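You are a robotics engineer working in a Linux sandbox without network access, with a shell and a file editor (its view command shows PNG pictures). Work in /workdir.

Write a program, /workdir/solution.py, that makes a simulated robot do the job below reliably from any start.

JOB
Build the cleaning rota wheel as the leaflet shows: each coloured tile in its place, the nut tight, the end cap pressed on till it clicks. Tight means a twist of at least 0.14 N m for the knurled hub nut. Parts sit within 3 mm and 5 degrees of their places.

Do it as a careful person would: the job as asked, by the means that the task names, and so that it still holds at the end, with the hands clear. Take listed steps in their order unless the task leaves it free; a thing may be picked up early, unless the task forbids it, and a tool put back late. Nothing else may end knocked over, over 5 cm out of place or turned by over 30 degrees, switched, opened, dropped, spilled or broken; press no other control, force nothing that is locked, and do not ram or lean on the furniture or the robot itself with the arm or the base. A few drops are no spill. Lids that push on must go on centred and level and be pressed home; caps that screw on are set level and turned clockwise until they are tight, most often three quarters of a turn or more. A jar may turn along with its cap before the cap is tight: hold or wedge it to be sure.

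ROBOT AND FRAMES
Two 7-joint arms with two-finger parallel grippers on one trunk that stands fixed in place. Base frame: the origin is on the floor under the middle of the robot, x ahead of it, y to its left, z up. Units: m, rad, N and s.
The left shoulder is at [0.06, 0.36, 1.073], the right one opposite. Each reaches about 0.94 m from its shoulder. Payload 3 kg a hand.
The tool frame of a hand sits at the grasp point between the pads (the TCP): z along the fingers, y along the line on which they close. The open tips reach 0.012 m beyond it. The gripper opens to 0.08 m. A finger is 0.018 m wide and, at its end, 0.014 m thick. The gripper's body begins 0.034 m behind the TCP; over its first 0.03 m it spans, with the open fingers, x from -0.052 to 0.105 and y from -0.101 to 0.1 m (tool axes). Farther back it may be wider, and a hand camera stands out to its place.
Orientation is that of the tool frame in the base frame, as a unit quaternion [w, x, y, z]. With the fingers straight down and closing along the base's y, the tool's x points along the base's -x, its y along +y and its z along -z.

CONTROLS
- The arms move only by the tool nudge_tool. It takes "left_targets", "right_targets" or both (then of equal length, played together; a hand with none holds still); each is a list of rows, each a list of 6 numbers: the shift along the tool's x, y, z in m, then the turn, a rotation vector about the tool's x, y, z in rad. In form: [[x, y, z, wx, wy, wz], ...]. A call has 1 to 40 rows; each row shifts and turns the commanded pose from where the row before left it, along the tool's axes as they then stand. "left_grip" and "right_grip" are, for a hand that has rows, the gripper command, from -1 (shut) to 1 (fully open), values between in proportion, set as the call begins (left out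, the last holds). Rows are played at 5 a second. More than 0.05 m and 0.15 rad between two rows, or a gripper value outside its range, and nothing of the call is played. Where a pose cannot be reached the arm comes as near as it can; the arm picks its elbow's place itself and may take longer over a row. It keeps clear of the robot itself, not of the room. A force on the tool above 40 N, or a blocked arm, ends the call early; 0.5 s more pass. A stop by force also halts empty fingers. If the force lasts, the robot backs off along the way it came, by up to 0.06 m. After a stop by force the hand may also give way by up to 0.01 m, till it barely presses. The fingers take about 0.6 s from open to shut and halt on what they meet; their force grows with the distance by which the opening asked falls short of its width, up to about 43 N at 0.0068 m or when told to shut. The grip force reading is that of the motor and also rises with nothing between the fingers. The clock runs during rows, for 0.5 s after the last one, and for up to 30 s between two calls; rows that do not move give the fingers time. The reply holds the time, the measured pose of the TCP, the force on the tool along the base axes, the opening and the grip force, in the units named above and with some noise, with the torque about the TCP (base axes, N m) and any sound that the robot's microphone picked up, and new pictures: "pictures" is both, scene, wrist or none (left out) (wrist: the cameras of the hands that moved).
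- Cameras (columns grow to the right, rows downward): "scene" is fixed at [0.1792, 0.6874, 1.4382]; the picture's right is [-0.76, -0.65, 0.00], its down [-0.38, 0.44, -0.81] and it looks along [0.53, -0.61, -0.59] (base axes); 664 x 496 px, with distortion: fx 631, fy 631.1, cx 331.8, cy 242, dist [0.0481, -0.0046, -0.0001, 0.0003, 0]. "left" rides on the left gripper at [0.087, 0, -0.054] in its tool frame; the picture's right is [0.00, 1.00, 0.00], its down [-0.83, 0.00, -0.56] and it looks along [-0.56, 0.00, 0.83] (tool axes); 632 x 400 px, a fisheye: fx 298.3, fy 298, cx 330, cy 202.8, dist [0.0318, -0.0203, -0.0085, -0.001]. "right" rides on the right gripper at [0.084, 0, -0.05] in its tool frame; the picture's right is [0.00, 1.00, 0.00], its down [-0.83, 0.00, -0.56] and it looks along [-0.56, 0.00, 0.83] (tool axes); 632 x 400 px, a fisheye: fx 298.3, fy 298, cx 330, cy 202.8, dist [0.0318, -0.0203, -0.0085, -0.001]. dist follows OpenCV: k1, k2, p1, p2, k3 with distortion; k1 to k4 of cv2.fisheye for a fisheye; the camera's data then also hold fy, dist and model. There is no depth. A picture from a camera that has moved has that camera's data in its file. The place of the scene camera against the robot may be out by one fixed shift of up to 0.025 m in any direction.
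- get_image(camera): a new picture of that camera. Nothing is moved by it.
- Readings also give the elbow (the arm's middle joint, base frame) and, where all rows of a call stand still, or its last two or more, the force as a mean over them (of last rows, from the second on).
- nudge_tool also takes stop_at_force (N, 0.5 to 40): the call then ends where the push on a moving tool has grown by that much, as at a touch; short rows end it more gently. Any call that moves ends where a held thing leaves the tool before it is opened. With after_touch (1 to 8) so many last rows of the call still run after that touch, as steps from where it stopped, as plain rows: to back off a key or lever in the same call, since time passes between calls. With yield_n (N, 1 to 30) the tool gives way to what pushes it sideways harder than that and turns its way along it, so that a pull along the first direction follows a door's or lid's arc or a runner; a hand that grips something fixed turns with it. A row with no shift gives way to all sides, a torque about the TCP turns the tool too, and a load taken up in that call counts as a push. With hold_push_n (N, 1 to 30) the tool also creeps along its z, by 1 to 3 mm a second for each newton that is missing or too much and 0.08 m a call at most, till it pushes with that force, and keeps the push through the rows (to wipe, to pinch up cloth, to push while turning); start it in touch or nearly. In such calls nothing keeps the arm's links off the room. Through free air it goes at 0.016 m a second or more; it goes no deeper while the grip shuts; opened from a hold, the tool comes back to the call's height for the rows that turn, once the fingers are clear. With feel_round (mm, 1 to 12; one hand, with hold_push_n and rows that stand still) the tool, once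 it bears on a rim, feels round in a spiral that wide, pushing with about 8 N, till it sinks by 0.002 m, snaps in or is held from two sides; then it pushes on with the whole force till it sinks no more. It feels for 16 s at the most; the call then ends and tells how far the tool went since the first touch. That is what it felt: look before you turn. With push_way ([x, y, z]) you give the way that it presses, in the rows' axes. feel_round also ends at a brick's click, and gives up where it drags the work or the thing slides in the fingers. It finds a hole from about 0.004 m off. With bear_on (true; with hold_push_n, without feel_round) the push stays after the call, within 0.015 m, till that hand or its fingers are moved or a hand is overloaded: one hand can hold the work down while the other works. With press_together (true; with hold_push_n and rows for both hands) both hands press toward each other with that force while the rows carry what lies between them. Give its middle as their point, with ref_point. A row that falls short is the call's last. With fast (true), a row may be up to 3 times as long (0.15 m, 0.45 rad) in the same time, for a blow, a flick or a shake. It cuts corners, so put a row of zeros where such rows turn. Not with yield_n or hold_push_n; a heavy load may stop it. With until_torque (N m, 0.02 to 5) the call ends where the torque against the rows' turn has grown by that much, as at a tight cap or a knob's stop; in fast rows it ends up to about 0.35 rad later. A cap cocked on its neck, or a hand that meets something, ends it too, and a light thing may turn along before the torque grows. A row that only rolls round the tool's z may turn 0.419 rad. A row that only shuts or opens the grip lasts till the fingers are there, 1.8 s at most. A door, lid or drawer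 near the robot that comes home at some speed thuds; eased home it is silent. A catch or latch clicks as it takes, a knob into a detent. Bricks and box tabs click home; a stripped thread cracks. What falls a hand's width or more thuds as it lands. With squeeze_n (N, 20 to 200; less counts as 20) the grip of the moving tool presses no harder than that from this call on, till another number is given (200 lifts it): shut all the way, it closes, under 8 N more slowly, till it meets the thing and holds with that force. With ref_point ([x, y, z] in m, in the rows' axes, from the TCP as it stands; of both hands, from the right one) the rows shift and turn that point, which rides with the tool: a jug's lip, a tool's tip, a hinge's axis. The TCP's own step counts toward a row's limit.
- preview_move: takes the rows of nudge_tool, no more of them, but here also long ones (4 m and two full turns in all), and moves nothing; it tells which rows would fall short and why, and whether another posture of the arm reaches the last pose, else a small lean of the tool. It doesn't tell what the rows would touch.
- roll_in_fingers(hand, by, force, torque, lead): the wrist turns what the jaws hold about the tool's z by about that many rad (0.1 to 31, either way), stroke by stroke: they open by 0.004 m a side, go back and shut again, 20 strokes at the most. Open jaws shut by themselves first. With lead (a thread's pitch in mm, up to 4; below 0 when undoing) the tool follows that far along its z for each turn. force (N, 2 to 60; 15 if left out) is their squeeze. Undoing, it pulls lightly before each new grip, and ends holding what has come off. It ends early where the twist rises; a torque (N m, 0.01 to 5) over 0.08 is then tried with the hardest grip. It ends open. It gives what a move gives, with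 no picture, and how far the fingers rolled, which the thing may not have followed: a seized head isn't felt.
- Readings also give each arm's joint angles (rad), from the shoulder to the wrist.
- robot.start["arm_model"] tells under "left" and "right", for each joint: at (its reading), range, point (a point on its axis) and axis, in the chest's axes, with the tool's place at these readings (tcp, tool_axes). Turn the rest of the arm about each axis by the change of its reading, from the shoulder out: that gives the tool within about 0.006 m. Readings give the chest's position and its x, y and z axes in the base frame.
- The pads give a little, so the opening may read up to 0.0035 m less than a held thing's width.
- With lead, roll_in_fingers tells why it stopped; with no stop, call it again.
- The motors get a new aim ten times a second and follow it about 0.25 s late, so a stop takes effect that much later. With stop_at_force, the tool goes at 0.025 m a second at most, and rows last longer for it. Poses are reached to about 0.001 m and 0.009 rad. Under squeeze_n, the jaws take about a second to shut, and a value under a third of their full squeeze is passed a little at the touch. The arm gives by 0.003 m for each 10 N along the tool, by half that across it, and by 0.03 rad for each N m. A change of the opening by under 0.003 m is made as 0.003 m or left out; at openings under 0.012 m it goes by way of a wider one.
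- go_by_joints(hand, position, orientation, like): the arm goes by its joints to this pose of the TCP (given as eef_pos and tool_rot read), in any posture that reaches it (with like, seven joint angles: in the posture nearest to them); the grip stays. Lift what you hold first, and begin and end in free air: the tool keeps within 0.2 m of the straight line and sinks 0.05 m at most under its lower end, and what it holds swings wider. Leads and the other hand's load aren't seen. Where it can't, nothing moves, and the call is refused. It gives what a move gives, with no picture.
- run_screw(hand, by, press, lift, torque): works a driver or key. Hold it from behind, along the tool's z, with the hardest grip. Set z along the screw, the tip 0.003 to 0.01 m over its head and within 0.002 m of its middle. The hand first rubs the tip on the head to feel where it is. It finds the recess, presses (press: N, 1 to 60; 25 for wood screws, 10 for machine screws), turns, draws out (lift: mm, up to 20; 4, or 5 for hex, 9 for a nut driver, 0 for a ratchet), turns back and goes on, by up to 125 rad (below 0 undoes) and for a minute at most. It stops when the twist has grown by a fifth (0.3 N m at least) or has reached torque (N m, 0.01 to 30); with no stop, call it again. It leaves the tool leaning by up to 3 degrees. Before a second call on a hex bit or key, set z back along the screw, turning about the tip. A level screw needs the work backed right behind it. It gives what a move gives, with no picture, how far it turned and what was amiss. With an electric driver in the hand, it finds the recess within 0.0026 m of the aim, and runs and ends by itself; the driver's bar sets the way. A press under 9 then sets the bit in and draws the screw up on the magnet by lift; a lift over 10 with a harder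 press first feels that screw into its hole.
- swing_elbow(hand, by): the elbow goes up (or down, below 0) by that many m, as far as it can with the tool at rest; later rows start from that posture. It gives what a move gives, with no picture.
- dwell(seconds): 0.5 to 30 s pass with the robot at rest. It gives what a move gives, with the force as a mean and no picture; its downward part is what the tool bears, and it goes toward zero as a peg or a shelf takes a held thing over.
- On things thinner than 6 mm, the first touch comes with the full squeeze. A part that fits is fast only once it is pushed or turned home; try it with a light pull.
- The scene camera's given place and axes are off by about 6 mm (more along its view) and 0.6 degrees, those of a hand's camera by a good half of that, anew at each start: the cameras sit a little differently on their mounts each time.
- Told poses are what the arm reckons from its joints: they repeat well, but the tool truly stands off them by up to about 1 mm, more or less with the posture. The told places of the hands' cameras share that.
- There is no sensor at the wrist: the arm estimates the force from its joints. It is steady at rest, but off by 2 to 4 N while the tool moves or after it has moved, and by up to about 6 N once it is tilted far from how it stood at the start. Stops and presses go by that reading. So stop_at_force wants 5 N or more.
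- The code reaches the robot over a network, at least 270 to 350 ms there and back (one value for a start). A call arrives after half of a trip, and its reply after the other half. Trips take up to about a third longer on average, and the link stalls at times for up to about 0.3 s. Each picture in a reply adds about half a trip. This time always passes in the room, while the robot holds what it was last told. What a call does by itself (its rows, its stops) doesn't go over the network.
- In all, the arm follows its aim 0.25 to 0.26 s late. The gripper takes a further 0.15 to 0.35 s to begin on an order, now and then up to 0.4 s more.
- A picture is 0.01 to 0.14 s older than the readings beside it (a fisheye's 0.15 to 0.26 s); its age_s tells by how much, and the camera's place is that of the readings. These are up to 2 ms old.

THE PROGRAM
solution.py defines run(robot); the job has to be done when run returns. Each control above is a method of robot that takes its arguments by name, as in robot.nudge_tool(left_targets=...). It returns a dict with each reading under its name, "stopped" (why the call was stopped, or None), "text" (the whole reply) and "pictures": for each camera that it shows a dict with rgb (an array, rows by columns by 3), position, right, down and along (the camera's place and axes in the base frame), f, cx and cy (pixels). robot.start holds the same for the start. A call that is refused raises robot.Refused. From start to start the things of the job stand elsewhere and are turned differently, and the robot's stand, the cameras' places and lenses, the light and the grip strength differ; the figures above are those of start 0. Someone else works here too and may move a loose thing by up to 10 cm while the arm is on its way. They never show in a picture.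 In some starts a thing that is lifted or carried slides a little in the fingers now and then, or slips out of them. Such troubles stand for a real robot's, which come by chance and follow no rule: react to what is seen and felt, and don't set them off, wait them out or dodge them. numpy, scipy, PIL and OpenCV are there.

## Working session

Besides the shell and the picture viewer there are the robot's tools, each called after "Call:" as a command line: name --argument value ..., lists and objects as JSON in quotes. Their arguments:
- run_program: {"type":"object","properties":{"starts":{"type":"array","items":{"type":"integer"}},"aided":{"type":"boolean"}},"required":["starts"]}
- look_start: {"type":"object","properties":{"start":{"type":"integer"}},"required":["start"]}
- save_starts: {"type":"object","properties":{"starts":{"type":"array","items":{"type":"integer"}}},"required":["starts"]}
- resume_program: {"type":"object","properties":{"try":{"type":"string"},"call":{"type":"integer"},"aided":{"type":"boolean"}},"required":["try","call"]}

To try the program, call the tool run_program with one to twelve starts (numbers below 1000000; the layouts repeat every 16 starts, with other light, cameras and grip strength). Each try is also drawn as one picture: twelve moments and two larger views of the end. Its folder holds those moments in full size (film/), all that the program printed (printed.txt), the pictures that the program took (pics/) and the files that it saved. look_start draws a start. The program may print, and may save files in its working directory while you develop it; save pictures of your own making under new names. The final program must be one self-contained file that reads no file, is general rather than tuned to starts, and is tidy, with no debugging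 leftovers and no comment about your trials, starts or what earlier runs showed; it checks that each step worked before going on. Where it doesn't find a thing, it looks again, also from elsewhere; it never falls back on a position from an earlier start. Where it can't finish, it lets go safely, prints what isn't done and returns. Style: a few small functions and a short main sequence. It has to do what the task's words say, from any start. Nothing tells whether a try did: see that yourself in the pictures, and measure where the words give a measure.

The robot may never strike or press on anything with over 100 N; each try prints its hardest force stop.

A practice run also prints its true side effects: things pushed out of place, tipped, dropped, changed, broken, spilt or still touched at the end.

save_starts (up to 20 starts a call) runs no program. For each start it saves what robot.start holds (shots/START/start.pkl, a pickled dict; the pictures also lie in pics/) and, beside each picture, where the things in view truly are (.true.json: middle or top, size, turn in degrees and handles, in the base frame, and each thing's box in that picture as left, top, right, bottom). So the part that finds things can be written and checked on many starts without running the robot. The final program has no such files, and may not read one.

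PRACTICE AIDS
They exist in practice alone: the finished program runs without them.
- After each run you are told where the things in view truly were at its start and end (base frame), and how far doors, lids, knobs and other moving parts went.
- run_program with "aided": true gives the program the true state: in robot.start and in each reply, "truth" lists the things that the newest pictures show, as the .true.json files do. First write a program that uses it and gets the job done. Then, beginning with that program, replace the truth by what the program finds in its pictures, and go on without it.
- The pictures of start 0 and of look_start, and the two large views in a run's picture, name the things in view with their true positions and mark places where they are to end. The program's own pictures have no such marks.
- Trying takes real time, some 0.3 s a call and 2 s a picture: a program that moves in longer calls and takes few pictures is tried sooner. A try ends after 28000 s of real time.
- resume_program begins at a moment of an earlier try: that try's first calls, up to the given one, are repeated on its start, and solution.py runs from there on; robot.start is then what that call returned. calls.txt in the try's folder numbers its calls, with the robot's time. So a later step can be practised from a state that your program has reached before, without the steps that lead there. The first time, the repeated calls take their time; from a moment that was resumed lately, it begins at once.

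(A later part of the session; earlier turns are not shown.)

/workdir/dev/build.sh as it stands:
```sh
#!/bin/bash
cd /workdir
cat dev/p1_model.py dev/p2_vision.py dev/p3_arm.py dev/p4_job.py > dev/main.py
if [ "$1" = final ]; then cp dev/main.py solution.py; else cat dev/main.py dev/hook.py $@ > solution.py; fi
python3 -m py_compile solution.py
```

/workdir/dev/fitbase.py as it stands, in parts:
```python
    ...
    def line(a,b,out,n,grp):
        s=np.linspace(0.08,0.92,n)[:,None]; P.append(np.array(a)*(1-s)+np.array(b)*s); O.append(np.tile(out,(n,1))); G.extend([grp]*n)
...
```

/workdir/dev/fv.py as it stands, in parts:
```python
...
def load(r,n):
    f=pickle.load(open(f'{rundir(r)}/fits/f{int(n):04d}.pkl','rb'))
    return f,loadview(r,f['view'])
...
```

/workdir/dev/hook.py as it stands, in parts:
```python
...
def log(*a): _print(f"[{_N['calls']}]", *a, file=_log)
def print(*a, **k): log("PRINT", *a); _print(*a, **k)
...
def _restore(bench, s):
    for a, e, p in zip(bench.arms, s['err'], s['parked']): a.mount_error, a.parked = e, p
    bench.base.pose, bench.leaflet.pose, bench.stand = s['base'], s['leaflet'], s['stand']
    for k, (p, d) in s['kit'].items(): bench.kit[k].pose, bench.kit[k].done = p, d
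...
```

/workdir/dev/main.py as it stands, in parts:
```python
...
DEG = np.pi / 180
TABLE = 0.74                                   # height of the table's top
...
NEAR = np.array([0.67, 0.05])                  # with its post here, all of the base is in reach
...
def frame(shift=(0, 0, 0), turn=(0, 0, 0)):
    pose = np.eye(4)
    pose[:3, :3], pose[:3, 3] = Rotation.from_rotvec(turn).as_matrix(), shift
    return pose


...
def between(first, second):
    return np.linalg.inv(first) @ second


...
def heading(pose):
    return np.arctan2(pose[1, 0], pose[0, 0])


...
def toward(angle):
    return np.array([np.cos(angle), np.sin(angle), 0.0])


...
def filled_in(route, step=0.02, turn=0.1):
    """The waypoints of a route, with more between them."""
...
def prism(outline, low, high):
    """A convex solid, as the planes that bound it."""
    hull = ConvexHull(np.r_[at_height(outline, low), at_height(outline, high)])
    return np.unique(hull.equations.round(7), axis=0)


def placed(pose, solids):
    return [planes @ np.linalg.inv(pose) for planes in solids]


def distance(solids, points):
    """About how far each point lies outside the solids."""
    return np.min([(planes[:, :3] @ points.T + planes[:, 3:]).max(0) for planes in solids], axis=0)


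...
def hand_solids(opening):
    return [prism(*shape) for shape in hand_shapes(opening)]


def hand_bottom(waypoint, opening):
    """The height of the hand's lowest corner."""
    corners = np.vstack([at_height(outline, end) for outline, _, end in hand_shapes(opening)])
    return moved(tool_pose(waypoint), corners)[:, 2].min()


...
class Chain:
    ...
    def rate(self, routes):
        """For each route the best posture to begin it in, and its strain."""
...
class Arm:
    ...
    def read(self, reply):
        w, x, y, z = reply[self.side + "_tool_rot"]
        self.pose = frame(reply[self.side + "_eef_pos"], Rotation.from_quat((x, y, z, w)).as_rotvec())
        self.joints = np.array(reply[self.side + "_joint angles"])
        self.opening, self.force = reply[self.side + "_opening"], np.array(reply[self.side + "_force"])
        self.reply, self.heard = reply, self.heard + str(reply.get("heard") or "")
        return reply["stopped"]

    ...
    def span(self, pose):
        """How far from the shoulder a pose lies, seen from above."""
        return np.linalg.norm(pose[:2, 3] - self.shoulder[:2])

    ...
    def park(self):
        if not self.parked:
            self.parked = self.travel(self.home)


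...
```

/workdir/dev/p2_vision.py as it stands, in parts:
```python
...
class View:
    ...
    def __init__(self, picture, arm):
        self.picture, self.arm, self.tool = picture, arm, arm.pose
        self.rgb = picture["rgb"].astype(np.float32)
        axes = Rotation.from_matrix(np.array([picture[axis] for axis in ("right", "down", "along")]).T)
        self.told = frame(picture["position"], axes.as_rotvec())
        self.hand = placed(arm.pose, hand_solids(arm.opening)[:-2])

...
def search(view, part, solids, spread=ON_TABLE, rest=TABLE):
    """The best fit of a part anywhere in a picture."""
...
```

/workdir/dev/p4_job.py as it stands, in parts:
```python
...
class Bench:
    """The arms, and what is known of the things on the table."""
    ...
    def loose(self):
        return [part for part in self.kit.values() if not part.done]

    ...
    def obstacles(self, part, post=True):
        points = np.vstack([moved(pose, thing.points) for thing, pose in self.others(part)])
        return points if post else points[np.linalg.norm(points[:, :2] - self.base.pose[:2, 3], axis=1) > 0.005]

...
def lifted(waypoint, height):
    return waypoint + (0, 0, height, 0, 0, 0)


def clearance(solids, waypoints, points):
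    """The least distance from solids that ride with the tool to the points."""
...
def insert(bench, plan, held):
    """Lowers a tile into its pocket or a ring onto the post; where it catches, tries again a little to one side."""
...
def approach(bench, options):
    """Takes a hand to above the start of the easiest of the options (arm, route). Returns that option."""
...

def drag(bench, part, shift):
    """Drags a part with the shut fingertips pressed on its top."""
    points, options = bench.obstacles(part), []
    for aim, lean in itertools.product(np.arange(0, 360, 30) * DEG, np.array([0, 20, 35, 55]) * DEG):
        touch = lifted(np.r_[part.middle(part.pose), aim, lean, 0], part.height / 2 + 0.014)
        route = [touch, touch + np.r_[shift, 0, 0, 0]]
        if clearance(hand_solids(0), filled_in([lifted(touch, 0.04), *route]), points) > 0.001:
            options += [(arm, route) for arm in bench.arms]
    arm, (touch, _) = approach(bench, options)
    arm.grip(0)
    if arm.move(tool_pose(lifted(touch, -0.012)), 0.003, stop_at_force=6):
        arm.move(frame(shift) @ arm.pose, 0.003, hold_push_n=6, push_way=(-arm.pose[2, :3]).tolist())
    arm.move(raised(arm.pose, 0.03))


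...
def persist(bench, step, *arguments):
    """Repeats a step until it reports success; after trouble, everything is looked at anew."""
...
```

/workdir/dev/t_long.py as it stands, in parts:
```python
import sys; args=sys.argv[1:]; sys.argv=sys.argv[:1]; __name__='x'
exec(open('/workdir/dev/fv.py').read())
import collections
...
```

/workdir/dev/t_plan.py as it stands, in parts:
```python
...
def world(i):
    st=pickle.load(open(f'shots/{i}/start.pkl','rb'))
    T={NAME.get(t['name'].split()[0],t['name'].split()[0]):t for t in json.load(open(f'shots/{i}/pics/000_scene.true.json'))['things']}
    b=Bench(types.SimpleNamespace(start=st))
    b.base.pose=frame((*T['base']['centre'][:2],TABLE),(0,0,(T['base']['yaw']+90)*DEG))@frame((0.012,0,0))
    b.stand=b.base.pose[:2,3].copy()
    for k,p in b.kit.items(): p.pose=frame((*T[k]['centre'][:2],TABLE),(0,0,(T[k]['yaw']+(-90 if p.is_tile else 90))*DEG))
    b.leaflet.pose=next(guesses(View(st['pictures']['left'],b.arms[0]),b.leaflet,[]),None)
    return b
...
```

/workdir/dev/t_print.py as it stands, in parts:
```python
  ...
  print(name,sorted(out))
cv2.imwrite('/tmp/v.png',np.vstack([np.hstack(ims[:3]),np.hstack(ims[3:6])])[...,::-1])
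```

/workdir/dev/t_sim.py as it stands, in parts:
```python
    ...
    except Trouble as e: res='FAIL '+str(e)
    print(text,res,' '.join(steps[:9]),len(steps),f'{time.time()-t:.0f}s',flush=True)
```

```bash
cd /workdir; cat > /tmp/reach.py <<'EOF'
import sys; sys.path.insert(0,'/workdir/dev')
from t_plan import *
b=world(5)
for arm in b.arms:
  print(arm.side, arm.shoulder)
  for lean in 30,40,48,55,60,65,70:
    best=None
    spans=np.arange(0.82,1.05,0.005)
    routes=[]
    for s in spans:
        w=np.r_[arm.shoulder[0]+s,arm.shoulder[1]+0.03*np.sign(-arm.shoulder[1])*0+ (0.08 if arm.side=='right' else 0),TABLE+0.017,0,lean*DEG,0]
        routes.append([lifted(w,0.15),w,lifted(w,0.03)])
    j,st=arm.chain.rate(routes)
    ok=np.isfinite(st)
    i=np.flatnonzero(ok).max() if ok.any() else None
    print(lean, None if i is None else f"max span {spans[i]:.3f} strain {st[i]:.1f} q {j[i]}", 'hand bottom', round((hand_bottom(routes[0][1],0.05)-TABLE)*1e3,1), 'tips', round((0.017-0.012*np.cos(lean*DEG)-0.009*np.sin(lean*DEG))*1e3,1))
# wall and table edges from the scene picture
st=pickle.load(open('shots/5/start.pkl','rb'))
for i in 0,5,8,12:
    st=pickle.load(open(f'shots/{i}/start.pkl','rb')); P=st['pictures']['scene']
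    R=np.array([P[a] for a in('right','down','along')])
    g=np.mgrid[1.3:0.4:-0.002,0.8:-0.7:-0.002]; pts=np.dstack([g[0],g[1],np.full_like(g[0],TABLE)])
    c=(pts-P['position'])@R.T; uv=c[...,:2]/c[...,2:]; r2=(uv**2).sum(-1,keepdims=True); uv=uv*(1+P['dist'][0]*r2)*P['f']+(P['cx'],P['cy'])
    im=cv2.remap(P['rgb'],uv[...,0].astype('f4'),uv[...,1].astype('f4'),cv2.INTER_LINEAR)
    for x in np.arange(0.5,1.3,0.1): cv2.line(im,(0,int(round((1.3-x)/0.002))),(12,int(round((1.3-x)/0.002))),(255,255,0)); cv2.putText(im,f'{x:.1f}',(14,int((1.3-x)/0.002)+4),0,0.4,(255,255,0))
    for y in np.arange(-0.6,0.8,0.2): cv2.putText(im,f'|{y:.1f}',(int((0.8-y)/0.002),445),0,0.4,(255,255,0))
    ims=[im] if i==0 else ims+[im]
cv2.imwrite('/tmp/v.png',np.vstack([np.hstack(ims[:2]),np.hstack(ims[2:])])[...,::-1])
EOF
python3 /tmp/reach.py
```

```text
left [0.06 0.36 1.07]
30 max span 0.870 strain 4.0 q [-0.06  1.05  0.1   1.03 -0.14  0.54 -3.08] hand bottom 2.1 tips 2.1
40 max span 0.880 strain 3.9 q [-0.07  1.06  0.09  1.11 -0.18  0.28 -3.04] hand bottom 2.0 tips 2.0
48 max span 0.885 strain 5.5 q [-0.06  1.08  0.07  1.14 -0.23  0.08 -2.98] hand bottom 2.3 tips 2.3
55 max span 0.880 strain 5.2 q [-0.03  1.09 -0.    1.2  -0.27 -0.11 -2.89] hand bottom 0.2 tips 2.7
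60 max span 0.875 strain 5.8 q [ 0.02  1.1  -0.1   1.23 -0.26 -0.25 -2.82] hand bottom -5.5 tips 3.2
65 max span 0.865 strain 5.3 q [ 0.09  1.12 -0.2   1.28 -0.21 -0.39 -2.78] hand bottom -11.1 tips 3.8
70 None hand bottom -16.5 tips 4.4
right [ 0.06 -0.36  1.07]
30 max span 0.865 strain 3.6 q [ 0.07  1.04  0.05  1.04 -0.15  0.54 -2.95] hand bottom 2.1 tips 2.1
40 max span 0.880 strain 5.4 q [ 0.08  1.07  0.01  1.07 -0.2   0.3  -2.89] hand bottom 2.0 tips 2.0
48 max span 0.880 strain 4.8 q [ 0.12  1.07 -0.07  1.15 -0.24  0.09 -2.8 ] hand bottom 2.3 tips 2.3
55 max span 0.880 strain 6.6 q [ 0.18  1.11 -0.19  1.17 -0.25 -0.09 -2.7 ] hand bottom 0.2 tips 2.7
60 max span 0.875 strain 7.1 q [ 0.25  1.13 -0.31  1.21 -0.21 -0.22 -2.64] hand bottom -5.5 tips 3.2
65 max span 0.860 strain 4.8 q [ 0.35  1.14 -0.44  1.3  -0.1  -0.38 -2.62] hand bottom -11.1 tips 3.8
70 None hand bottom -16.5 tips 4.4
```

View /tmp/v.png

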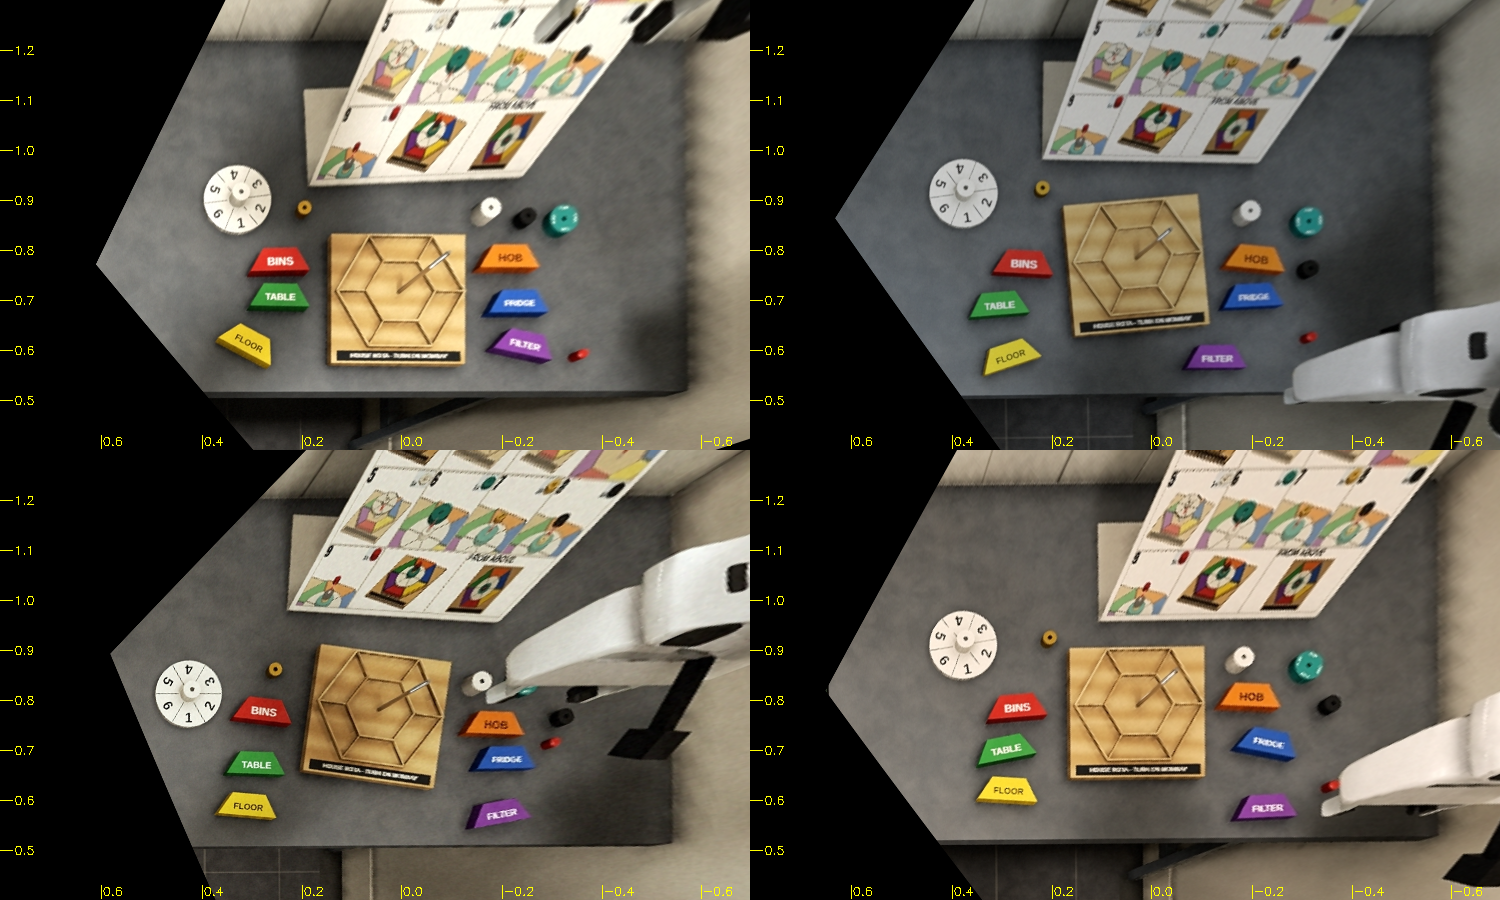

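```bash
cd /workdir; python3 - <<'EOF'
def sub(fn, a, b):
    s=open(fn).read(); assert s.count(a)==1,(fn,a,s.count(a)); open(fn,'w').write(s.replace(a,b))
sub('dev/p4_job.py','''def drag(bench, part, shift):
    """Drags a part with the shut fingertips pressed on its top."""
    points, options = bench.obstacles(part), []
    for aim, lean in itertools.product(np.arange(0, 360, 30) * DEG, np.array([0, 20, 35, 55]) * DEG):
        touch = lifted(np.r_[part.middle(part.pose), aim, lean, 0], part.height / 2 + 0.014)
        route = [touch, touch + np.r_[shift, 0, 0, 0]]
        if clearance(hand_solids(0), filled_in([lifted(touch, 0.04), *route]), points) > 0.001:
            options += [(arm, route) for arm in bench.arms]
    arm, (touch, _) = approach(bench, options)
''','''def touches(arm, part):
    """Waypoints at which the fingertips touch a part's top: in the middle, or as near the arm as will not tip it."""
    middle, bearing = part.middle(part.pose), arm.bearing(part.pose[:3, 3])
    back = max(np.ptp(part.outline[:, 0]) / 2 - 0.7 * part.face - 0.003, 0)
    spots = [(middle, part.height, aim * DEG, lean) for aim in range(0, 360, 30) for lean in (0, 20, 35, 55)]
    spots += [(middle - (back + 0.003) * toward(bearing), part.face, bearing + aim * DEG, 46) for aim in (-15, 0, 15)]
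    return [lifted(np.r_[spot, aim, lean * DEG, 0], top - part.height / 2 + 0.014) for spot, top, aim, lean in spots]


def drag(bench, part, shift):
    """Drags a part with the shut fingertips pressed on its top."""
    points = bench.obstacles(part)
    options = [(arm, [touch, touch + np.r_[shift, 0, 0, 0]]) for arm in bench.arms for touch in touches(arm, part)]
    arm, (touch, _) = approach(bench, [(arm, route) for arm, route in options if clearance(
        hand_solids(0), filled_in([lifted(route[0], 0.04), *route]), points) > 0.001])
''')
EOF
dev/build.sh
cat > dev/t_moved.py <<'EOF'
"""offline: each part shifted by someone else, real decisions with mocked motions"""
import sys; sys.path.insert(0,'/workdir/dev')
from t_sim import *
import t_sim
parts=sys.argv[1].split(','); layouts=eval(sys.argv[2]); rng=np.random.default_rng(int(sys.argv[3])); N=int(sys.argv[4])
for i in layouts:
  for k in parts:
    for n in range(N):
        b=world(i); names=list(b.kit); steps.clear()
        for m in names[:names.index(k)]: b.kit[m].done=True
        if names.index(k)>5 and k!='cap' and b.base.pose[0,3]>0.70: b.base.pose[:2,3]=NEAR
        p=b.kit[k]
        for _ in range(50):
            d,a=rng.uniform(0.06,0.1),rng.uniform(-1.3,1.3) if names.index(k)>5 and k!='cap' else rng.uniform(0,6.28)
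            pose=frame((*(p.pose[:2,3]+d*toward(a)[:2]),TABLE),(0,0,heading(p.pose)+rng.uniform(-.3,.3)))
            if distance(placed(pose,[prism(p.outline,-1,0.06)]),b.obstacles(p)).min()>0.002 and pose[0,3]-p.radius>0.5: break
        else: continue
        p.pose=pose; t=time.time()
        try: persist(b,mount,p); res='ok'
        except Trouble as e: res='FAIL '+str(e)
        print(f"L{i} {k} at {(pose[:2,3]*1e3).round()} span {min(a.span(pose) for a in b.arms):.3f} leaflet {between(b.leaflet.pose,pose)[:2,3]*1e3 if b.leaflet.pose is not None else None}",res,' '.join(steps[:5]),len(steps),f'{time.time()-t:.0f}s',flush=True)
EOF
(timeout 550 python3 dev/t_moved.py wheel,collar "range(16)" 1 2 > /tmp/m1.txt 2>&1 &) ; timeout 550 python3 dev/t_moved.py spacer,disc,nut "range(16)" 2 2 > /tmp/m2.txt 2>&1; sleep 5; cat /tmp/m1.txt /tmp/m2.txt | sort -k2,2 -k7,7 | cut -c1-200
```

```text
L13 collar at [781. 331.] span 0.722 leaflet [-206.18  288.72] ok seat:brass(0) 1 0s
L13 collar at [797. 259.] span 0.744 leaflet [-188.1  217.1] ok seat:brass(0) 1 0s
L7 collar at [825. 197.] span 0.782 leaflet [-44.31 306.86] ok seat:brass(0) 1 0s
L7 collar at [852. 172.] span 0.814 leaflet [-22.51 276.91] ok seat:brass(0) 1 0s
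L14 collar at [880. 268.] span 0.825 leaflet [ -8.24 233.23] ok seat:brass(0) 1 0s
L2 collar at [890. 252.] span 0.837 leaflet [-33.99 251.63] ok seat:brass(1) 1 0s
L6 collar at [900. 249.] span 0.848 leaflet [-21.47 298.68] ok seat:brass(1) 1 0s
L8 collar at [909. 319.] span 0.850 leaflet [-77.2  300.84] ok seat:brass(1) 1 0s
L10 collar at [913. 307.] span 0.855 leaflet [-82.36 278.43] ok seat:brass(1) 1 0s
L0 collar at [910. 254.] span 0.857 leaflet [ -2.62 288.69] ok seat:brass(1) 1 0s
L2 collar at [900. 181.] span 0.859 leaflet [-34.38 179.64] ok seat:brass(1) 1 0s
L11 collar at [921. 285.] span 0.865 leaflet [-14.18 252.88] ok seat:brass(1) 1 0s
L12 collar at [923. 292.] span 0.866 leaflet [  2.94 392.05] ok seat:brass(1) 1 0s
L11 collar at [917. 225.] span 0.867 leaflet [-25.23 193.29] ok seat:brass(2) 1 0s
L6 collar at [922. 262.] span 0.867 leaflet [  1.31 309.22] ok seat:brass(1) 1 0s
L4 collar at [908. 151.] span 0.873 leaflet [-60.54 190.71] ok seat:brass(3) 1 4s
L9 collar at [930. 277.] span 0.874 leaflet [ 25.19 271.04] ok seat:brass(2) 1 0s
L8 collar at [930. 245.] span 0.878 leaflet [-51.1  228.01] ok seat:brass(3) 1 4s
L3 collar at [935. 224.] span 0.885 leaflet [ 25.02 233.21] ok drag[-120.    0.] seat:brass(0) 2 6s
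L3 collar at [902.  78.] span 0.888 leaflet [-17.56  89.43] ok seat:brass(9) 1 4s
L10 collar at [945. 259.] span 0.890 leaflet [-44.61 235.12] ok seat:brass(8) 1 3s
L9 collar at [943. 235.] span 0.891 leaflet [ 36.51 228.41] FAIL no hand can get there slide !no hand can get there; looking aga !no hand can get there; looking aga !no hand can get there; looking aga
L4 collar at [941. 210.] span 0.894 leaflet [-35.75 253.37] ok drag[-120.    0.] seat:brass(0) 2 6s
L5 collar at [957. 266.] span 0.903 leaflet [ -7.72 263.77] FAIL no hand can get there !no hand can get there; looking aga !no hand can get there; looking aga !no hand can get there; looking aga !no h
L1 collar at [911.  52.] span 0.905 leaflet [-15.73  48.4 ] FAIL no hand can get there !no hand can get there; looking aga !no hand can get there; looking aga !no hand can get there; looking aga !no h
L0 collar at [953. 195.] span 0.908 leaflet [ 37.51 228.05] FAIL no hand can get there slide !no hand can get there; looking aga !no hand can get there; looking aga !no hand can get there; looking aga
L1 collar at [910.  39.] span 0.908 leaflet [-15.42  35.39] FAIL no hand can get there !no hand can get there; looking aga !no hand can get there; looking aga !no hand can get there; looking aga !no h
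L5 collar at [943. 136.] span 0.911 leaflet [-17.48 133.86] FAIL no hand can get there !no hand can get there; looking aga !no hand can get there; looking aga !no hand can get there; looking aga !no h
L12 collar at [971. 218.] span 0.922 leaflet [ 51.26 317.74] FAIL no hand can get there !no hand can get there; looking aga !no hand can get there; looking aga !no hand can get there; looking aga !no 
L0 disc at [ 883. -362.] span 0.823 leaflet [ -51.59 -326.23] ok seat:week(1) 1 0s
L0 disc at [ 889. -342.] span 0.829 leaflet [ -44.73 -306.59] ok seat:week(1) 1 0s
L1 disc at [ 848. -215.] span 0.801 leaflet [ -41.02 -224.79] ok seat:week(0) 1 0s
L1 disc at [ 911. -308.] span 0.853 leaflet [  34.19 -307.9 ] ok seat:week(1) 1 0s
L10 disc at [ 886. -196.] span 0.842 leaflet [ -38.98 -223.39] ok seat:week(1) 1 0s
L10 disc at [ 916. -240.] span 0.864 leaflet [  -3.79 -262.7 ] ok seat:week(1) 1 0s
L11 disc at [ 929. -333.] span 0.870 leaflet [ -71.18 -362.91] ok seat:week(1) 1 0s
L11 disc at [ 934. -199.] span 0.888 leaflet [ -52.64 -230.  ] ok seat:week(6) 1 2s
L12 disc at [ 859. -338.] span 0.799 leaflet [ -61.4  -238.24] ok seat:week(1) 1 0s
L12 disc at [ 879. -231.] span 0.829 leaflet [ -40.6  -130.86] ok seat:week(1) 1 0s
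L13 disc at [ 857. -363.] span 0.797 leaflet [-105.63 -401.86] ok seat:week(1) 1 0s
L13 disc at [ 871. -346.] span 0.811 leaflet [ -92.49 -384.14] ok seat:week(1) 1 0s
L14 disc at [ 870. -200.] span 0.825 leaflet [ -34.68 -234.21] ok seat:week(0) 1 0s
L14 disc at [ 920. -266.] span 0.865 leaflet [  13.01 -301.75] ok seat:week(1) 1 0s
L15 disc at [ 917. -329.] span 0.857 leaflet [ -38.84 -377.09] ok aside:week(3) seat:week(1) 2 3s
L15 disc at [ 938. -296.] span 0.880 leaflet [ -15.11 -345.94] ok seat:week(6) 1 2s
L2 disc at [ 901. -308.] span 0.843 leaflet [-101.1  -304.42] ok seat:week(1) 1 0s
L2 disc at [ 936. -264.] span 0.881 leaflet [ -61.03 -266.6 ] ok seat:week(3) 1 3s
L3 disc at [ 870. -159.] span 0.835 leaflet [ -66.04 -144.8 ] ok seat:week(1) 1 0s
L3 disc at [ 896. -269.] span 0.841 leaflet [ -47.98 -256.02] ok seat:week(1) 1 0s
L4 disc at [ 912. -305.] span 0.853 leaflet [   6.85 -260.32] ok seat:week(4) 1 3s
L4 disc at [ 922. -304.] span 0.864 leaflet [  16.97 -258.02] ok seat:week(4) 1 3s
L5 disc at [ 876. -213.] span 0.830 leaflet [ -71.98 -217.85] ok seat:week(0) 1 0s
L5 disc at [ 902. -347.] span 0.842 leaflet [ -42.06 -350.57] ok seat:week(1) 1 0s
L6 disc at [ 874. -293.] span 0.816 leaflet [-104.8  -236.98] ok seat:week(0) 1 0s
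L6 disc at [ 912. -212.] span 0.864 leaflet [ -58.62 -161.  ] ok seat:week(1) 1 0s
L7 disc at [ 897. -279.] span 0.840 leaflet [ -73.14 -173.75] ok seat:week(1) 1 0s
L7 disc at [ 905. -296.] span 0.848 leaflet [ -67.86 -191.76] ok seat:week(1) 1 0s
L8 disc at [ 857. -301.] span 0.800 leaflet [ -85.57 -321.58] ok seat:week(1) 1 0s
L8 disc at [ 897. -206.] span 0.851 leaflet [ -53.   -223.84] ok seat:week(1) 1 0s
L9 disc at [ 919. -240.] span 0.867 leaflet [  -3.85 -244.95] ok seat:week(1) 1 0s
L9 disc at [ 949. -269.] span 0.894 leaflet [  25.77 -274.59] ok slide drag[-120.    0.] seat:week(0) 3 6s
L0 nut at [ 876. -155.] span 0.841 leaflet [ -51.38 -119.01] ok seat:hub(1) 1 0s
L0 nut at [ 880. -146.] span 0.847 leaflet [ -47.29 -110.36] ok seat:hub(1) 1 0s
L1 nut at [ 753. -351.] span 0.694 leaflet [-115.78 -372.92] ok seat:hub(1) 1 0s
L1 nut at [ 778. -339.] span 0.719 leaflet [ -92.94 -357.71] ok seat:hub(1) 1 0s
L10 nut at [ 790. -348.] span 0.730 leaflet [-113.12 -387.36] ok seat:hub(1) 1 0s
L10 nut at [ 796. -339.] span 0.736 leaflet [-108.36 -377.85] ok seat:hub(1) 1 0s
L11 nut at [ 824. -257.] span 0.771 leaflet [-167.75 -275.62] ok seat:hub(0) 1 0s
L11 nut at [ 857. -318.] span 0.799 leaflet [-140.99 -339.88] ok seat:hub(0) 1 0s
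L12 nut at [ 781. -390.] span 0.722 leaflet [-139.09 -289.57] ok seat:hub(1) 1 0s
L12 nut at [ 810. -259.] span 0.757 leaflet [-109.56 -158.91] ok seat:hub(0) 1 0s
L13 nut at [ 750. -385.] span 0.690 leaflet [-212.28 -427.89] ok seat:hub(1) 1 0s
L13 nut at [ 776. -362.] span 0.716 leaflet [-186.74 -404.24] ok seat:hub(1) 1 0s
L14 nut at [ 770. -205.] span 0.727 leaflet [-134.15 -235.64] ok seat:hub(0) 1 1s
L14 nut at [ 823. -254.] span 0.771 leaflet [ -82.58 -286.25] ok seat:hub(0) 1 0s
L15 nut at [ 809. -422.] span 0.752 leaflet [-152.42 -462.26] ok seat:hub(1) 1 0s
L15 nut at [ 833. -384.] span 0.773 leaflet [-126.3  -425.87] ok seat:hub(1) 1 0s
L2 nut at [ 906. -262.] span 0.852 leaflet [ -89.79 -260.02] ok seat:hub(1) 1 0s
L2 nut at [ 955. -197.] span 0.910 leaflet [ -32.19 -202.42] FAIL no hand can get there slide !no hand can get there; looking aga !no hand can get there; looking aga !no hand can get there; looking ag
L3 nut at [ 838. -427.] span 0.781 leaflet [-116.82 -410.33] ok seat:hub(1) 1 0s
L3 nut at [ 871. -293.] span 0.814 leaflet [ -74.59 -278.04] ok seat:hub(0) 1 0s
L4 nut at [ 826. -228.] span 0.777 leaflet [ -88.73 -196.28] ok seat:hub(0) 1 0s
L4 nut at [ 864. -305.] span 0.806 leaflet [ -40.18 -266.73] ok seat:hub(0) 1 0s
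L5 nut at [ 773. -371.] span 0.714 leaflet [-169.5  -379.53] ok seat:hub(1) 1 0s
L5 nut at [ 811. -290.] span 0.755 leaflet [-134.41 -297.2 ] ok seat:hub(0) 1 0s
L6 nut at [ 760. -399.] span 0.701 leaflet [-229.25 -331.1 ] ok seat:hub(1) 1 0s
L6 nut at [ 783. -315.] span 0.724 leaflet [-197.48 -249.31] ok seat:hub(0) 1 0s
L7 nut at [ 809. -373.] span 0.749 leaflet [-178.1  -247.01] ok seat:hub(1) 1 0s
L7 nut at [ 838. -339.] span 0.778 leaflet [-142.62 -220.52] ok seat:hub(1) 1 0s
L8 nut at [ 810. -338.] span 0.751 leaflet [-129.56 -362.04] ok seat:hub(1) 1 0s
L8 nut at [ 842. -347.] span 0.783 leaflet [ -97.16 -368.48] ok seat:hub(1) 1 0s
L9 nut at [ 793. -323.] span 0.733 leaflet [-132.76 -323.44] ok seat:hub(0) 1 0s
L9 nut at [ 798. -366.] span 0.738 leaflet [-129.09 -366.48] ok seat:hub(1) 1 0s
L4 spacer at [862. -92.] span 0.845 leaflet [-72.37 -56.23] ok seat:spacer(1) 1 0s
L12 spacer at [881. -89.] span 0.864 leaflet [-39.23  10.63] ok seat:spacer(1) 1 0s
L9 spacer at [885. -71.] span 0.874 leaflet [-31.7  -74.91] ok seat:spacer(1) 1 0s
L0 spacer at [883. -58.] span 0.876 leaflet [-41.12 -22.59] ok seat:spacer(2) 1 0s
L1 spacer at [885. -67.] span 0.876 leaflet [-25.08 -72.95] ok seat:spacer(2) 1 0s
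L9 spacer at [895. -74.] span 0.883 leaflet [-21.26 -77.88] ok seat:spacer(3) 1 4s
L7 spacer at [898. -63.] span 0.889 leaflet [-26.59  37.27] ok seat:spacer(5) 1 4s
L2 spacer at [908. -37.] span 0.908 leaflet [-56.31 -37.48] FAIL no hand can get there slide !no hand can get there; looking aga !no hand can get there; looking aga !no hand can get there; looking aga
L3 spacer at [897.  10.] span 0.908 leaflet [-27.34  21.69] FAIL no hand can get there !no hand can get there; looking aga !no hand can get there; looking aga !no hand can get there; looking aga !no h
L6 spacer at [917. -34.] span 0.917 leaflet [-34.71  15.44] FAIL no hand can get there !no hand can get there; looking aga !no hand can get there; looking aga !no hand can get there; looking aga !no h
L6 spacer at [917. -30.] span 0.918 leaflet [-34.53  19.69] FAIL no hand can get there !no hand can get there; looking aga !no hand can get there; looking aga !no hand can get there; looking aga !no h
L13 spacer at [916.  25.] span 0.920 leaflet [-60.17 -12.4 ] FAIL no hand can get there !no hand can get there; looking aga !no hand can get there; looking aga !no hand can get there; looking aga !no 
L13 spacer at [946. -56.] span 0.936 leaflet [-27.94 -92.45] FAIL no hand can get there !no hand can get there; looking aga !no hand can get there; looking aga !no hand can get there; looking aga !no 
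L0 spacer at [ 880. -200.] span 0.836 leaflet [ -48.59 -164.21] ok seat:spacer(1) 1 0s
L1 spacer at [ 868. -194.] span 0.825 leaflet [ -24.04 -200.97] ok seat:spacer(1) 1 0s
L10 spacer at [ 919. -232.] span 0.868 leaflet [  -2.1  -254.42] ok seat:spacer(1) 1 0s
L10 spacer at [ 942. -250.] span 0.889 leaflet [  23.63 -269.82] ok seat:spacer(5) 1 4s
L11 spacer at [ 853. -113.] span 0.831 leaflet [-123.7  -136.16] ok seat:spacer(0) 1 0s
L11 spacer at [ 893. -108.] span 0.870 leaflet [ -83.93 -134.95] ok seat:spacer(1) 1 0s
L12 spacer at [ 893. -226.] span 0.844 leaflet [ -26.89 -126.04] ok seat:spacer(1) 1 0s
L14 spacer at [ 862. -120.] span 0.837 leaflet [ -39.62 -154.1 ] ok seat:spacer(0) 1 0s
L14 spacer at [ 917. -202.] span 0.872 leaflet [  12.94 -237.93] ok slide seat:spacer(7) 2 8s
L15 spacer at [ 888. -151.] span 0.854 leaflet [ -54.99 -197.82] ok seat:spacer(1) 1 0s
L15 spacer at [ 913. -168.] span 0.874 leaflet [ -31.56 -216.76] ok seat:spacer(1) 1 0s
L2 spacer at [ 943. -120.] span 0.915 leaflet [ -33.24 -124.79] FAIL no hand can get there slide !no hand can get there; looking aga !no hand can get there; looking aga !no hand can get there; looking
L3 spacer at [ 900. -127.] span 0.872 leaflet [ -34.05 -114.5 ] ok seat:spacer(1) 1 0s
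L4 spacer at [ 887. -184.] span 0.846 leaflet [ -34.13 -144.32] ok seat:spacer(4) 1 4s
L5 spacer at [ 879. -234.] span 0.829 leaflet [ -68.71 -238.87] ok seat:spacer(0) 1 0s
L5 spacer at [ 880. -267.] span 0.825 leaflet [ -66.78 -271.4 ] ok seat:spacer(0) 1 0s
L7 spacer at [ 925. -198.] span 0.880 leaflet [ -28.63 -100.52] ok seat:spacer(2) 1 0s
L8 spacer at [ 877. -175.] span 0.838 leaflet [ -74.35 -195.15] ok seat:spacer(0) 1 0s
L8 spacer at [ 879. -104.] span 0.858 leaflet [ -77.79 -123.69] ok seat:spacer(1) 1 0s
L8 wheel at [862. 353.] span 0.802 leaflet [-126.35  330.7 ] ok seat:room(0) 1 0s
L8 wheel at [882. 457.] span 0.828 leaflet [-113.82  436.08] ok seat:room(1) 1 0s
L12 wheel at [907. 448.] span 0.852 leaflet [-12.8  547.98] ok seat:room(1) 1 0s
L0 wheel at [915. 419.] span 0.857 leaflet [  8.13 453.13] ok seat:room(1) 1 0s
L14 wheel at [935. 406.] span 0.876 leaflet [ 51.74 369.35] ok seat:room(2) 1 0s
L3 wheel at [943. 393.] span 0.884 leaflet [ 45.48 400.49] ok seat:room(3) 1 2s
L1 wheel at [947. 305.] span 0.889 leaflet [-15.13 304.23] ok drag[-120.    0.] seat:room(0) 2 4s
L2 wheel at [951. 373.] span 0.892 leaflet [ 43.23 362.08] ok slide seat:room(6) 2 5s
L11 wheel at [953. 351.] span 0.893 leaflet [ 24.01 315.59] ok drag[-116.   31.] seat:room(1) 2 3s
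L5 wheel at [949. 450.] span 0.894 leaflet [-22.54 447.92] ok drag[-120.    0.] seat:room(0) 2 3s
L5 wheel at [954. 399.] span 0.895 leaflet [-15.96 396.26] ok drag[-120.    0.] seat:room(0) 2 3s
L1 wheel at [956. 419.] span 0.898 leaflet [-22.81 417.78] ok drag[-120.    0.] seat:room(0) 2 4s
L12 wheel at [956. 410.] span 0.898 leaflet [ 36.41 509.76] ok drag[-120.    0.] seat:room(0) 2 3s
L14 wheel at [958. 408.] span 0.899 leaflet [ 74.7  370.27] ok slide drag[-120.    0.] seat:room(0) 3 5s
L10 wheel at [961. 325.] span 0.902 leaflet [-37.12 302.76] ok drag[-104.   60.] seat:room(0) 2 3s
L0 wheel at [970. 299.] span 0.913 leaflet [ 59.05 331.11] ok slide drag[-116.   31.] seat:room(0) 3 6s
L2 wheel at [977. 394.] span 0.918 leaflet [ 71.76 380.08] ok slide drag[-120.    0.] seat:room(0) 3 5s
L3 wheel at [979. 346.] span 0.919 leaflet [ 78.07 351.69] ok drag[-120.    0.] seat:room(0) 2 4s
L11 wheel at [983. 345.] span 0.924 leaflet [ 53.68 306.12] ok drag[-116.   31.] seat:room(1) 2 3s
L9 wheel at [983. 315.] span 0.924 leaflet [ 79.94 307.5 ] ok slide drag[-116.   31.] seat:room(0) 3 5s
L13 wheel at [983. 419.] span 0.925 leaflet [ -7.47 384.14] ok drag[-120.    0.] seat:room(0) 2 3s
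L10 wheel at [991. 379.] span 0.931 leaflet [-15.73 360.4 ] ok drag[-120.    0.] seat:room(1) 2 3s
L7 wheel at [993. 387.] span 0.933 leaflet [159.94 458.1 ] ok drag[-120.    0.] seat:room(2) 2 3s
L6 wheel at [988. 234.] span 0.937 leaflet [ 64.2  274.92] ok drag[-85.  85.] seat:room(1) 2 3s
L4 wheel at [1001.  359.] span 0.941 leaflet [  3.14 409.43] ok drag[-120.    0.] seat:room(1) 2 3s
L9 wheel at [1001.  326.] span 0.942 leaflet [ 98.31 317.86] ok slide drag[-120.    0.] seat:room(0) 3 4s
L4 wheel at [1008.  315.] span 0.949 leaflet [ 16.22 367.14] ok drag[-116.   31.] seat:room(1) 2 3s
L6 wheel at [1002.  248.] span 0.949 leaflet [ 79.54 287.02] ok drag[-85.  85.] seat:room(1) 2 3s
L7 wheel at [1009.  411.] span 0.950 leaflet [180.45 477.82] ok drag[-120.    0.] seat:room(1) 2 3s
L13 wheel at [1013.  346.] span 0.953 leaflet [ 25.07 311.74] FAIL no hand can get there !no hand can get there; looking aga !no hand can get there; looking aga !no hand can get there; looking aga !no
```

```bash
cd /workdir; cat > dev/t_who.py <<'EOF'
import sys,glob,pickle,json,re,numpy as np
KEY={'room number wheel':'room','week disc':'week','brass collar':'brass','hub nut':'knurled','end cap':'end','spacer bush':'spacer'}
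n=0
for d in sorted(glob.glob('/workdir/runs/0*_start*')):
    try: L=open(d+'/log.txt').read().split('\n')
    except: continue
    if not any('> calibrate' in l for l in L[:3]): continue
    st=int(d.split('start')[-1]); n+=1
    T={t['name'].split()[0]:t for t in json.load(open(f'/workdir/shots/{st%16}/pics/000_scene.true.json'))['things']}
    # position at which each part was first gripped
    done=set(); last={}; cur=None; order=0
    for l in L:
        m=re.search(r'> mount (.*)',l)
        if m: cur=m.group(1)
        m=re.search(r'fit#\d+ (.*) share=([\d.]+) at \[\s*(\S+)\s+(\S+)\s+(\S+?)\s*\]',l)
        if m and float(m.group(2))>0.7 and 'held' not in l: last[m.group(1)]=np.array([float(m.group(3)),float(m.group(4))])
        m=re.search(r"nudge \w 1 \{'\w+_grip': -1.0\}.* op ([\d.]+)",l)
        if m and cur and cur not in done and cur in last and float(m.group(1))>0.01:
            done.add(cur); t=np.array(T[KEY.get(cur,cur.split()[0])]['centre'][:2])*1e3; dd=last[cur]-t
            if np.linalg.norm(dd)>12: print(d[-12:],cur,'from',t,'by',dd.round(),round(np.linalg.norm(dd)))
print(n)
EOF
python3 dev/t_who.py
```

```text
s/014_start1 yellow tile from [587. 285.] by [-1. 98.] 98
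s/016_start3 blue tile from [ 693. -199.] by [-7. 40.] 40
s/016_start8 purple tile from [ 569. -182.] by [-11. -97.] 97
/020_start10 brass collar from [854. 253.] by [15. 70.] 72
/020_start13 yellow tile from [559. 292.] by [46. 64.] 79
/020_start13 green tile from [666. 325.] by [ 45. 135.] 143
s/020_start9 spacer bush from [ 856. -137.] by [ 5. 55.] 55
/021_start15 blue tile from [ 681. -208.] by [-28. -52.] 59
/021_start15 hub nut from [ 760. -336.] by [-195.  606.] 637
/022_start17 blue tile from [ 687. -173.] by [-22. -71.] 74
s/025_start6 purple tile from [573. -93.] by [  19. -206.] 207
/027_start25 yellow tile from [573. 294.] by [-6. 99.] 99
/027_start30 yellow tile from [583. 316.] by [14. 80.] 82
/027_start33 green tile from [696. 310.] by [-57.   9.] 57
/028_start35 green tile from [679. 269.] by [-51.  -8.] 52
/028_start39 blue tile from [ 688. -193.] by [ 32. -50.] 60
/028_start43 purple tile from [ 557. -186.] by [-2. 61.] 61
/028_start46 orange tile from [ 771. -175.] by [-46.  25.] 52
/029_start49 blue tile from [ 687. -173.] by [-16. -57.] 59
70
```

```bash
cd /workdir; cat dev/embed.py; sed -n 228,240p runs/029_start53/calls.txt | cut -c1-150; ls runs/029_start53/state*
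```

```text
"""python3 dev/embed.py run[:start] statecall -> prints a line defining _S"""
import sys,glob,pickle,base64
r=sys.argv[1].split(':')
p=glob.glob(f'/workdir/runs/{int(r[0]):03d}_start'+(r[1] if len(r)>1 else '*'))[0]+f'/state{sys.argv[2]}.pkl'
print("import base64\n_S=pickle.loads(base64.b64decode(%r))"%base64.b64encode(open(p,'rb').read()).decode())
228 489.4 s nudge_tool
229 491.5 s nudge_tool
230 493.4 s go_by_joints
231 494.5 s nudge_tool
232 498.2 s go_by_joints
233 499.6 s nudge_tool
234 500.7 s nudge_tool
235 504.9 s nudge_tool
236 507.3 s go_by_joints
237 508.4 s nudge_tool
238 512.2 s go_by_joints
239 513.9 s nudge_tool
240 514.9 s nudge_tool
runs/029_start53/state110.pkl
runs/029_start53/state123.pkl
runs/029_start53/state138.pkl
runs/029_start53/state153.pkl
runs/029_start53/state164.pkl
runs/029_start53/state178.pkl
runs/029_start53/state205.pkl
runs/029_start53/state222.pkl
runs/029_start53/state234.pkl
runs/029_start53/state240.pkl
runs/029_start53/state246.pkl
runs/029_start53/state252.pkl
runs/029_start53/state258.pkl
runs/029_start53/state264.pkl
runs/029_start53/state270.pkl
runs/029_start53/state47.pkl
runs/029_start53/state61.pkl
runs/029_start53/state75.pkl
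runs/029_start53/state92.pkl
```

```bash
cd /workdir; grep -l "_restore(bench, _S\|_restore(b" runs/*/solution.py | while read f; do if grep -q "^_S=pickle" $f; then echo $f; fi; done | tail -3; f=$(grep -l "^_S=pickle" runs/*/solution.py | tail -1); sed -n '/^_S=pickle/,$p' $f | cut -c1-200
```

```text
runs/017_start6/solution.py
runs/018_start7/solution.py
runs/019_start7/solution.py
_S=pickle.loads(base64.b64decode('gASVQAwAAAAAAAB9lCiMA2VycpRdlCiMFm51bXB5Ll9jb3JlLm11bHRpYXJyYXmUjAxfcmVjb25zdHJ1Y3SUk5SMBW51bXB5lIwHbmRhcnJheZSTlEsAhZRDAWKUh5RSlChLAUsESwSGlGgGjAVkdHlwZZSTlIwCZjiUiY
def _run(robot):
    bench = Bench(robot); _restore(bench, _S)
    for a in bench.arms: a.parked = False
    cap = bench.kit['cap']
    bench.kit['nut'].pose = frame((0.691, -0.103, TABLE))
    for x, y, z in ((-0.04, -0.2, 0.04), (-0.02, -0.11, 0.113), (-0.02, -0.04, 0.113)):
        if _drop(bench, cap, x, y, z):
            nut = bench.kit['nut']; nut.done, nut.seat = True, between(bench.base.pose, frame((0.691, -0.103, TABLE + 0.005)))
            if not _recover(bench, cap): break
```

```bash
cd /workdir; cat > dev/resume.py <<'EOF'
def _run(robot):
    bench = Bench(robot); _restore(bench, _S)
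    bench.facing = heading(bench.base.pose)
    for a in bench.arms: a.parked = False
    for part in bench.loose()[:_COUNT]:
        persist(bench, mount, part)
    for arm in bench.arms: arm.park()
EOF
(python3 dev/embed.py 29:53 234; echo "_COUNT=1") > /tmp/s.py; dev/build.sh /tmp/s.py dev/resume.py; echo ok
```

```text
ok
```

Call:
resume_program --try "029_start53" --call 234

```text
start 53: the program ran to its end; ended at 621 s after 52 calls; force stops 0; side effects: none; picture: runs/030_start53/film.png
truly, at the start (base frame, m): rota base middle [0.751, 0.044, 0.79], turned -86.0 degrees; red chore tile middle [0.758, 0.261, 0.748], turned -94.0 degrees; yellow chore tile middle [0.581, 0.291, 0.748], turned -72.0 degrees; blue chore tile middle [0.69, -0.178, 0.748], turned -88.0 degrees; orange chore tile middle [0.762, -0.184, 0.748], turned -96.0 degrees; green chore tile middle [0.679, 0.31, 0.748], turned -86.0 degrees; purple chore tile middle [0.573, -0.105, 0.748], turned -90.0 degrees; spacer bush middle [0.85, -0.173, 0.749], turned -58.0 degrees; room number wheel middle [0.899, 0.372, 0.749], turned -83.0 degrees; week disc middle [0.833, -0.291, 0.746], turned -86.0 degrees; brass collar middle [0.904, 0.221, 0.745], turned -107.0 degrees; knurled hub nut middle [0.74, -0.288, 0.748], turned -58.0 degrees; end cap middle [0.609, -0.29, 0.748], turned -108.0 degrees
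truly, at the end (base frame, m): rota base middle [0.66, 0.047, 0.79], turned -84.0 degrees; red chore tile middle [0.59, 0.039, 0.762], turned -84.0 degrees; yellow chore tile middle [0.639, -0.027, 0.762], turned -24.0 degrees; blue chore tile middle [0.72, -0.018, 0.762], turned 36.0 degrees; orange chore tile middle [0.754, 0.057, 0.762], turned 96.0 degrees; green chore tile middle [0.706, 0.123, 0.762], turned 156.0 degrees; purple chore tile middle [0.624, 0.115, 0.762], turned -144.0 degrees; room number wheel middle [0.673, 0.048, 0.781], turned -85.0 degrees; week disc middle [0.833, -0.291, 0.746], turned -86.0 degrees; brass collar middle [0.904, 0.221, 0.745], turned -107.0 degrees; knurled hub nut middle [0.74, -0.288, 0.748], turned -58.0 degrees; end cap middle [0.609, -0.29, 0.748], turned -108.0 degrees
```

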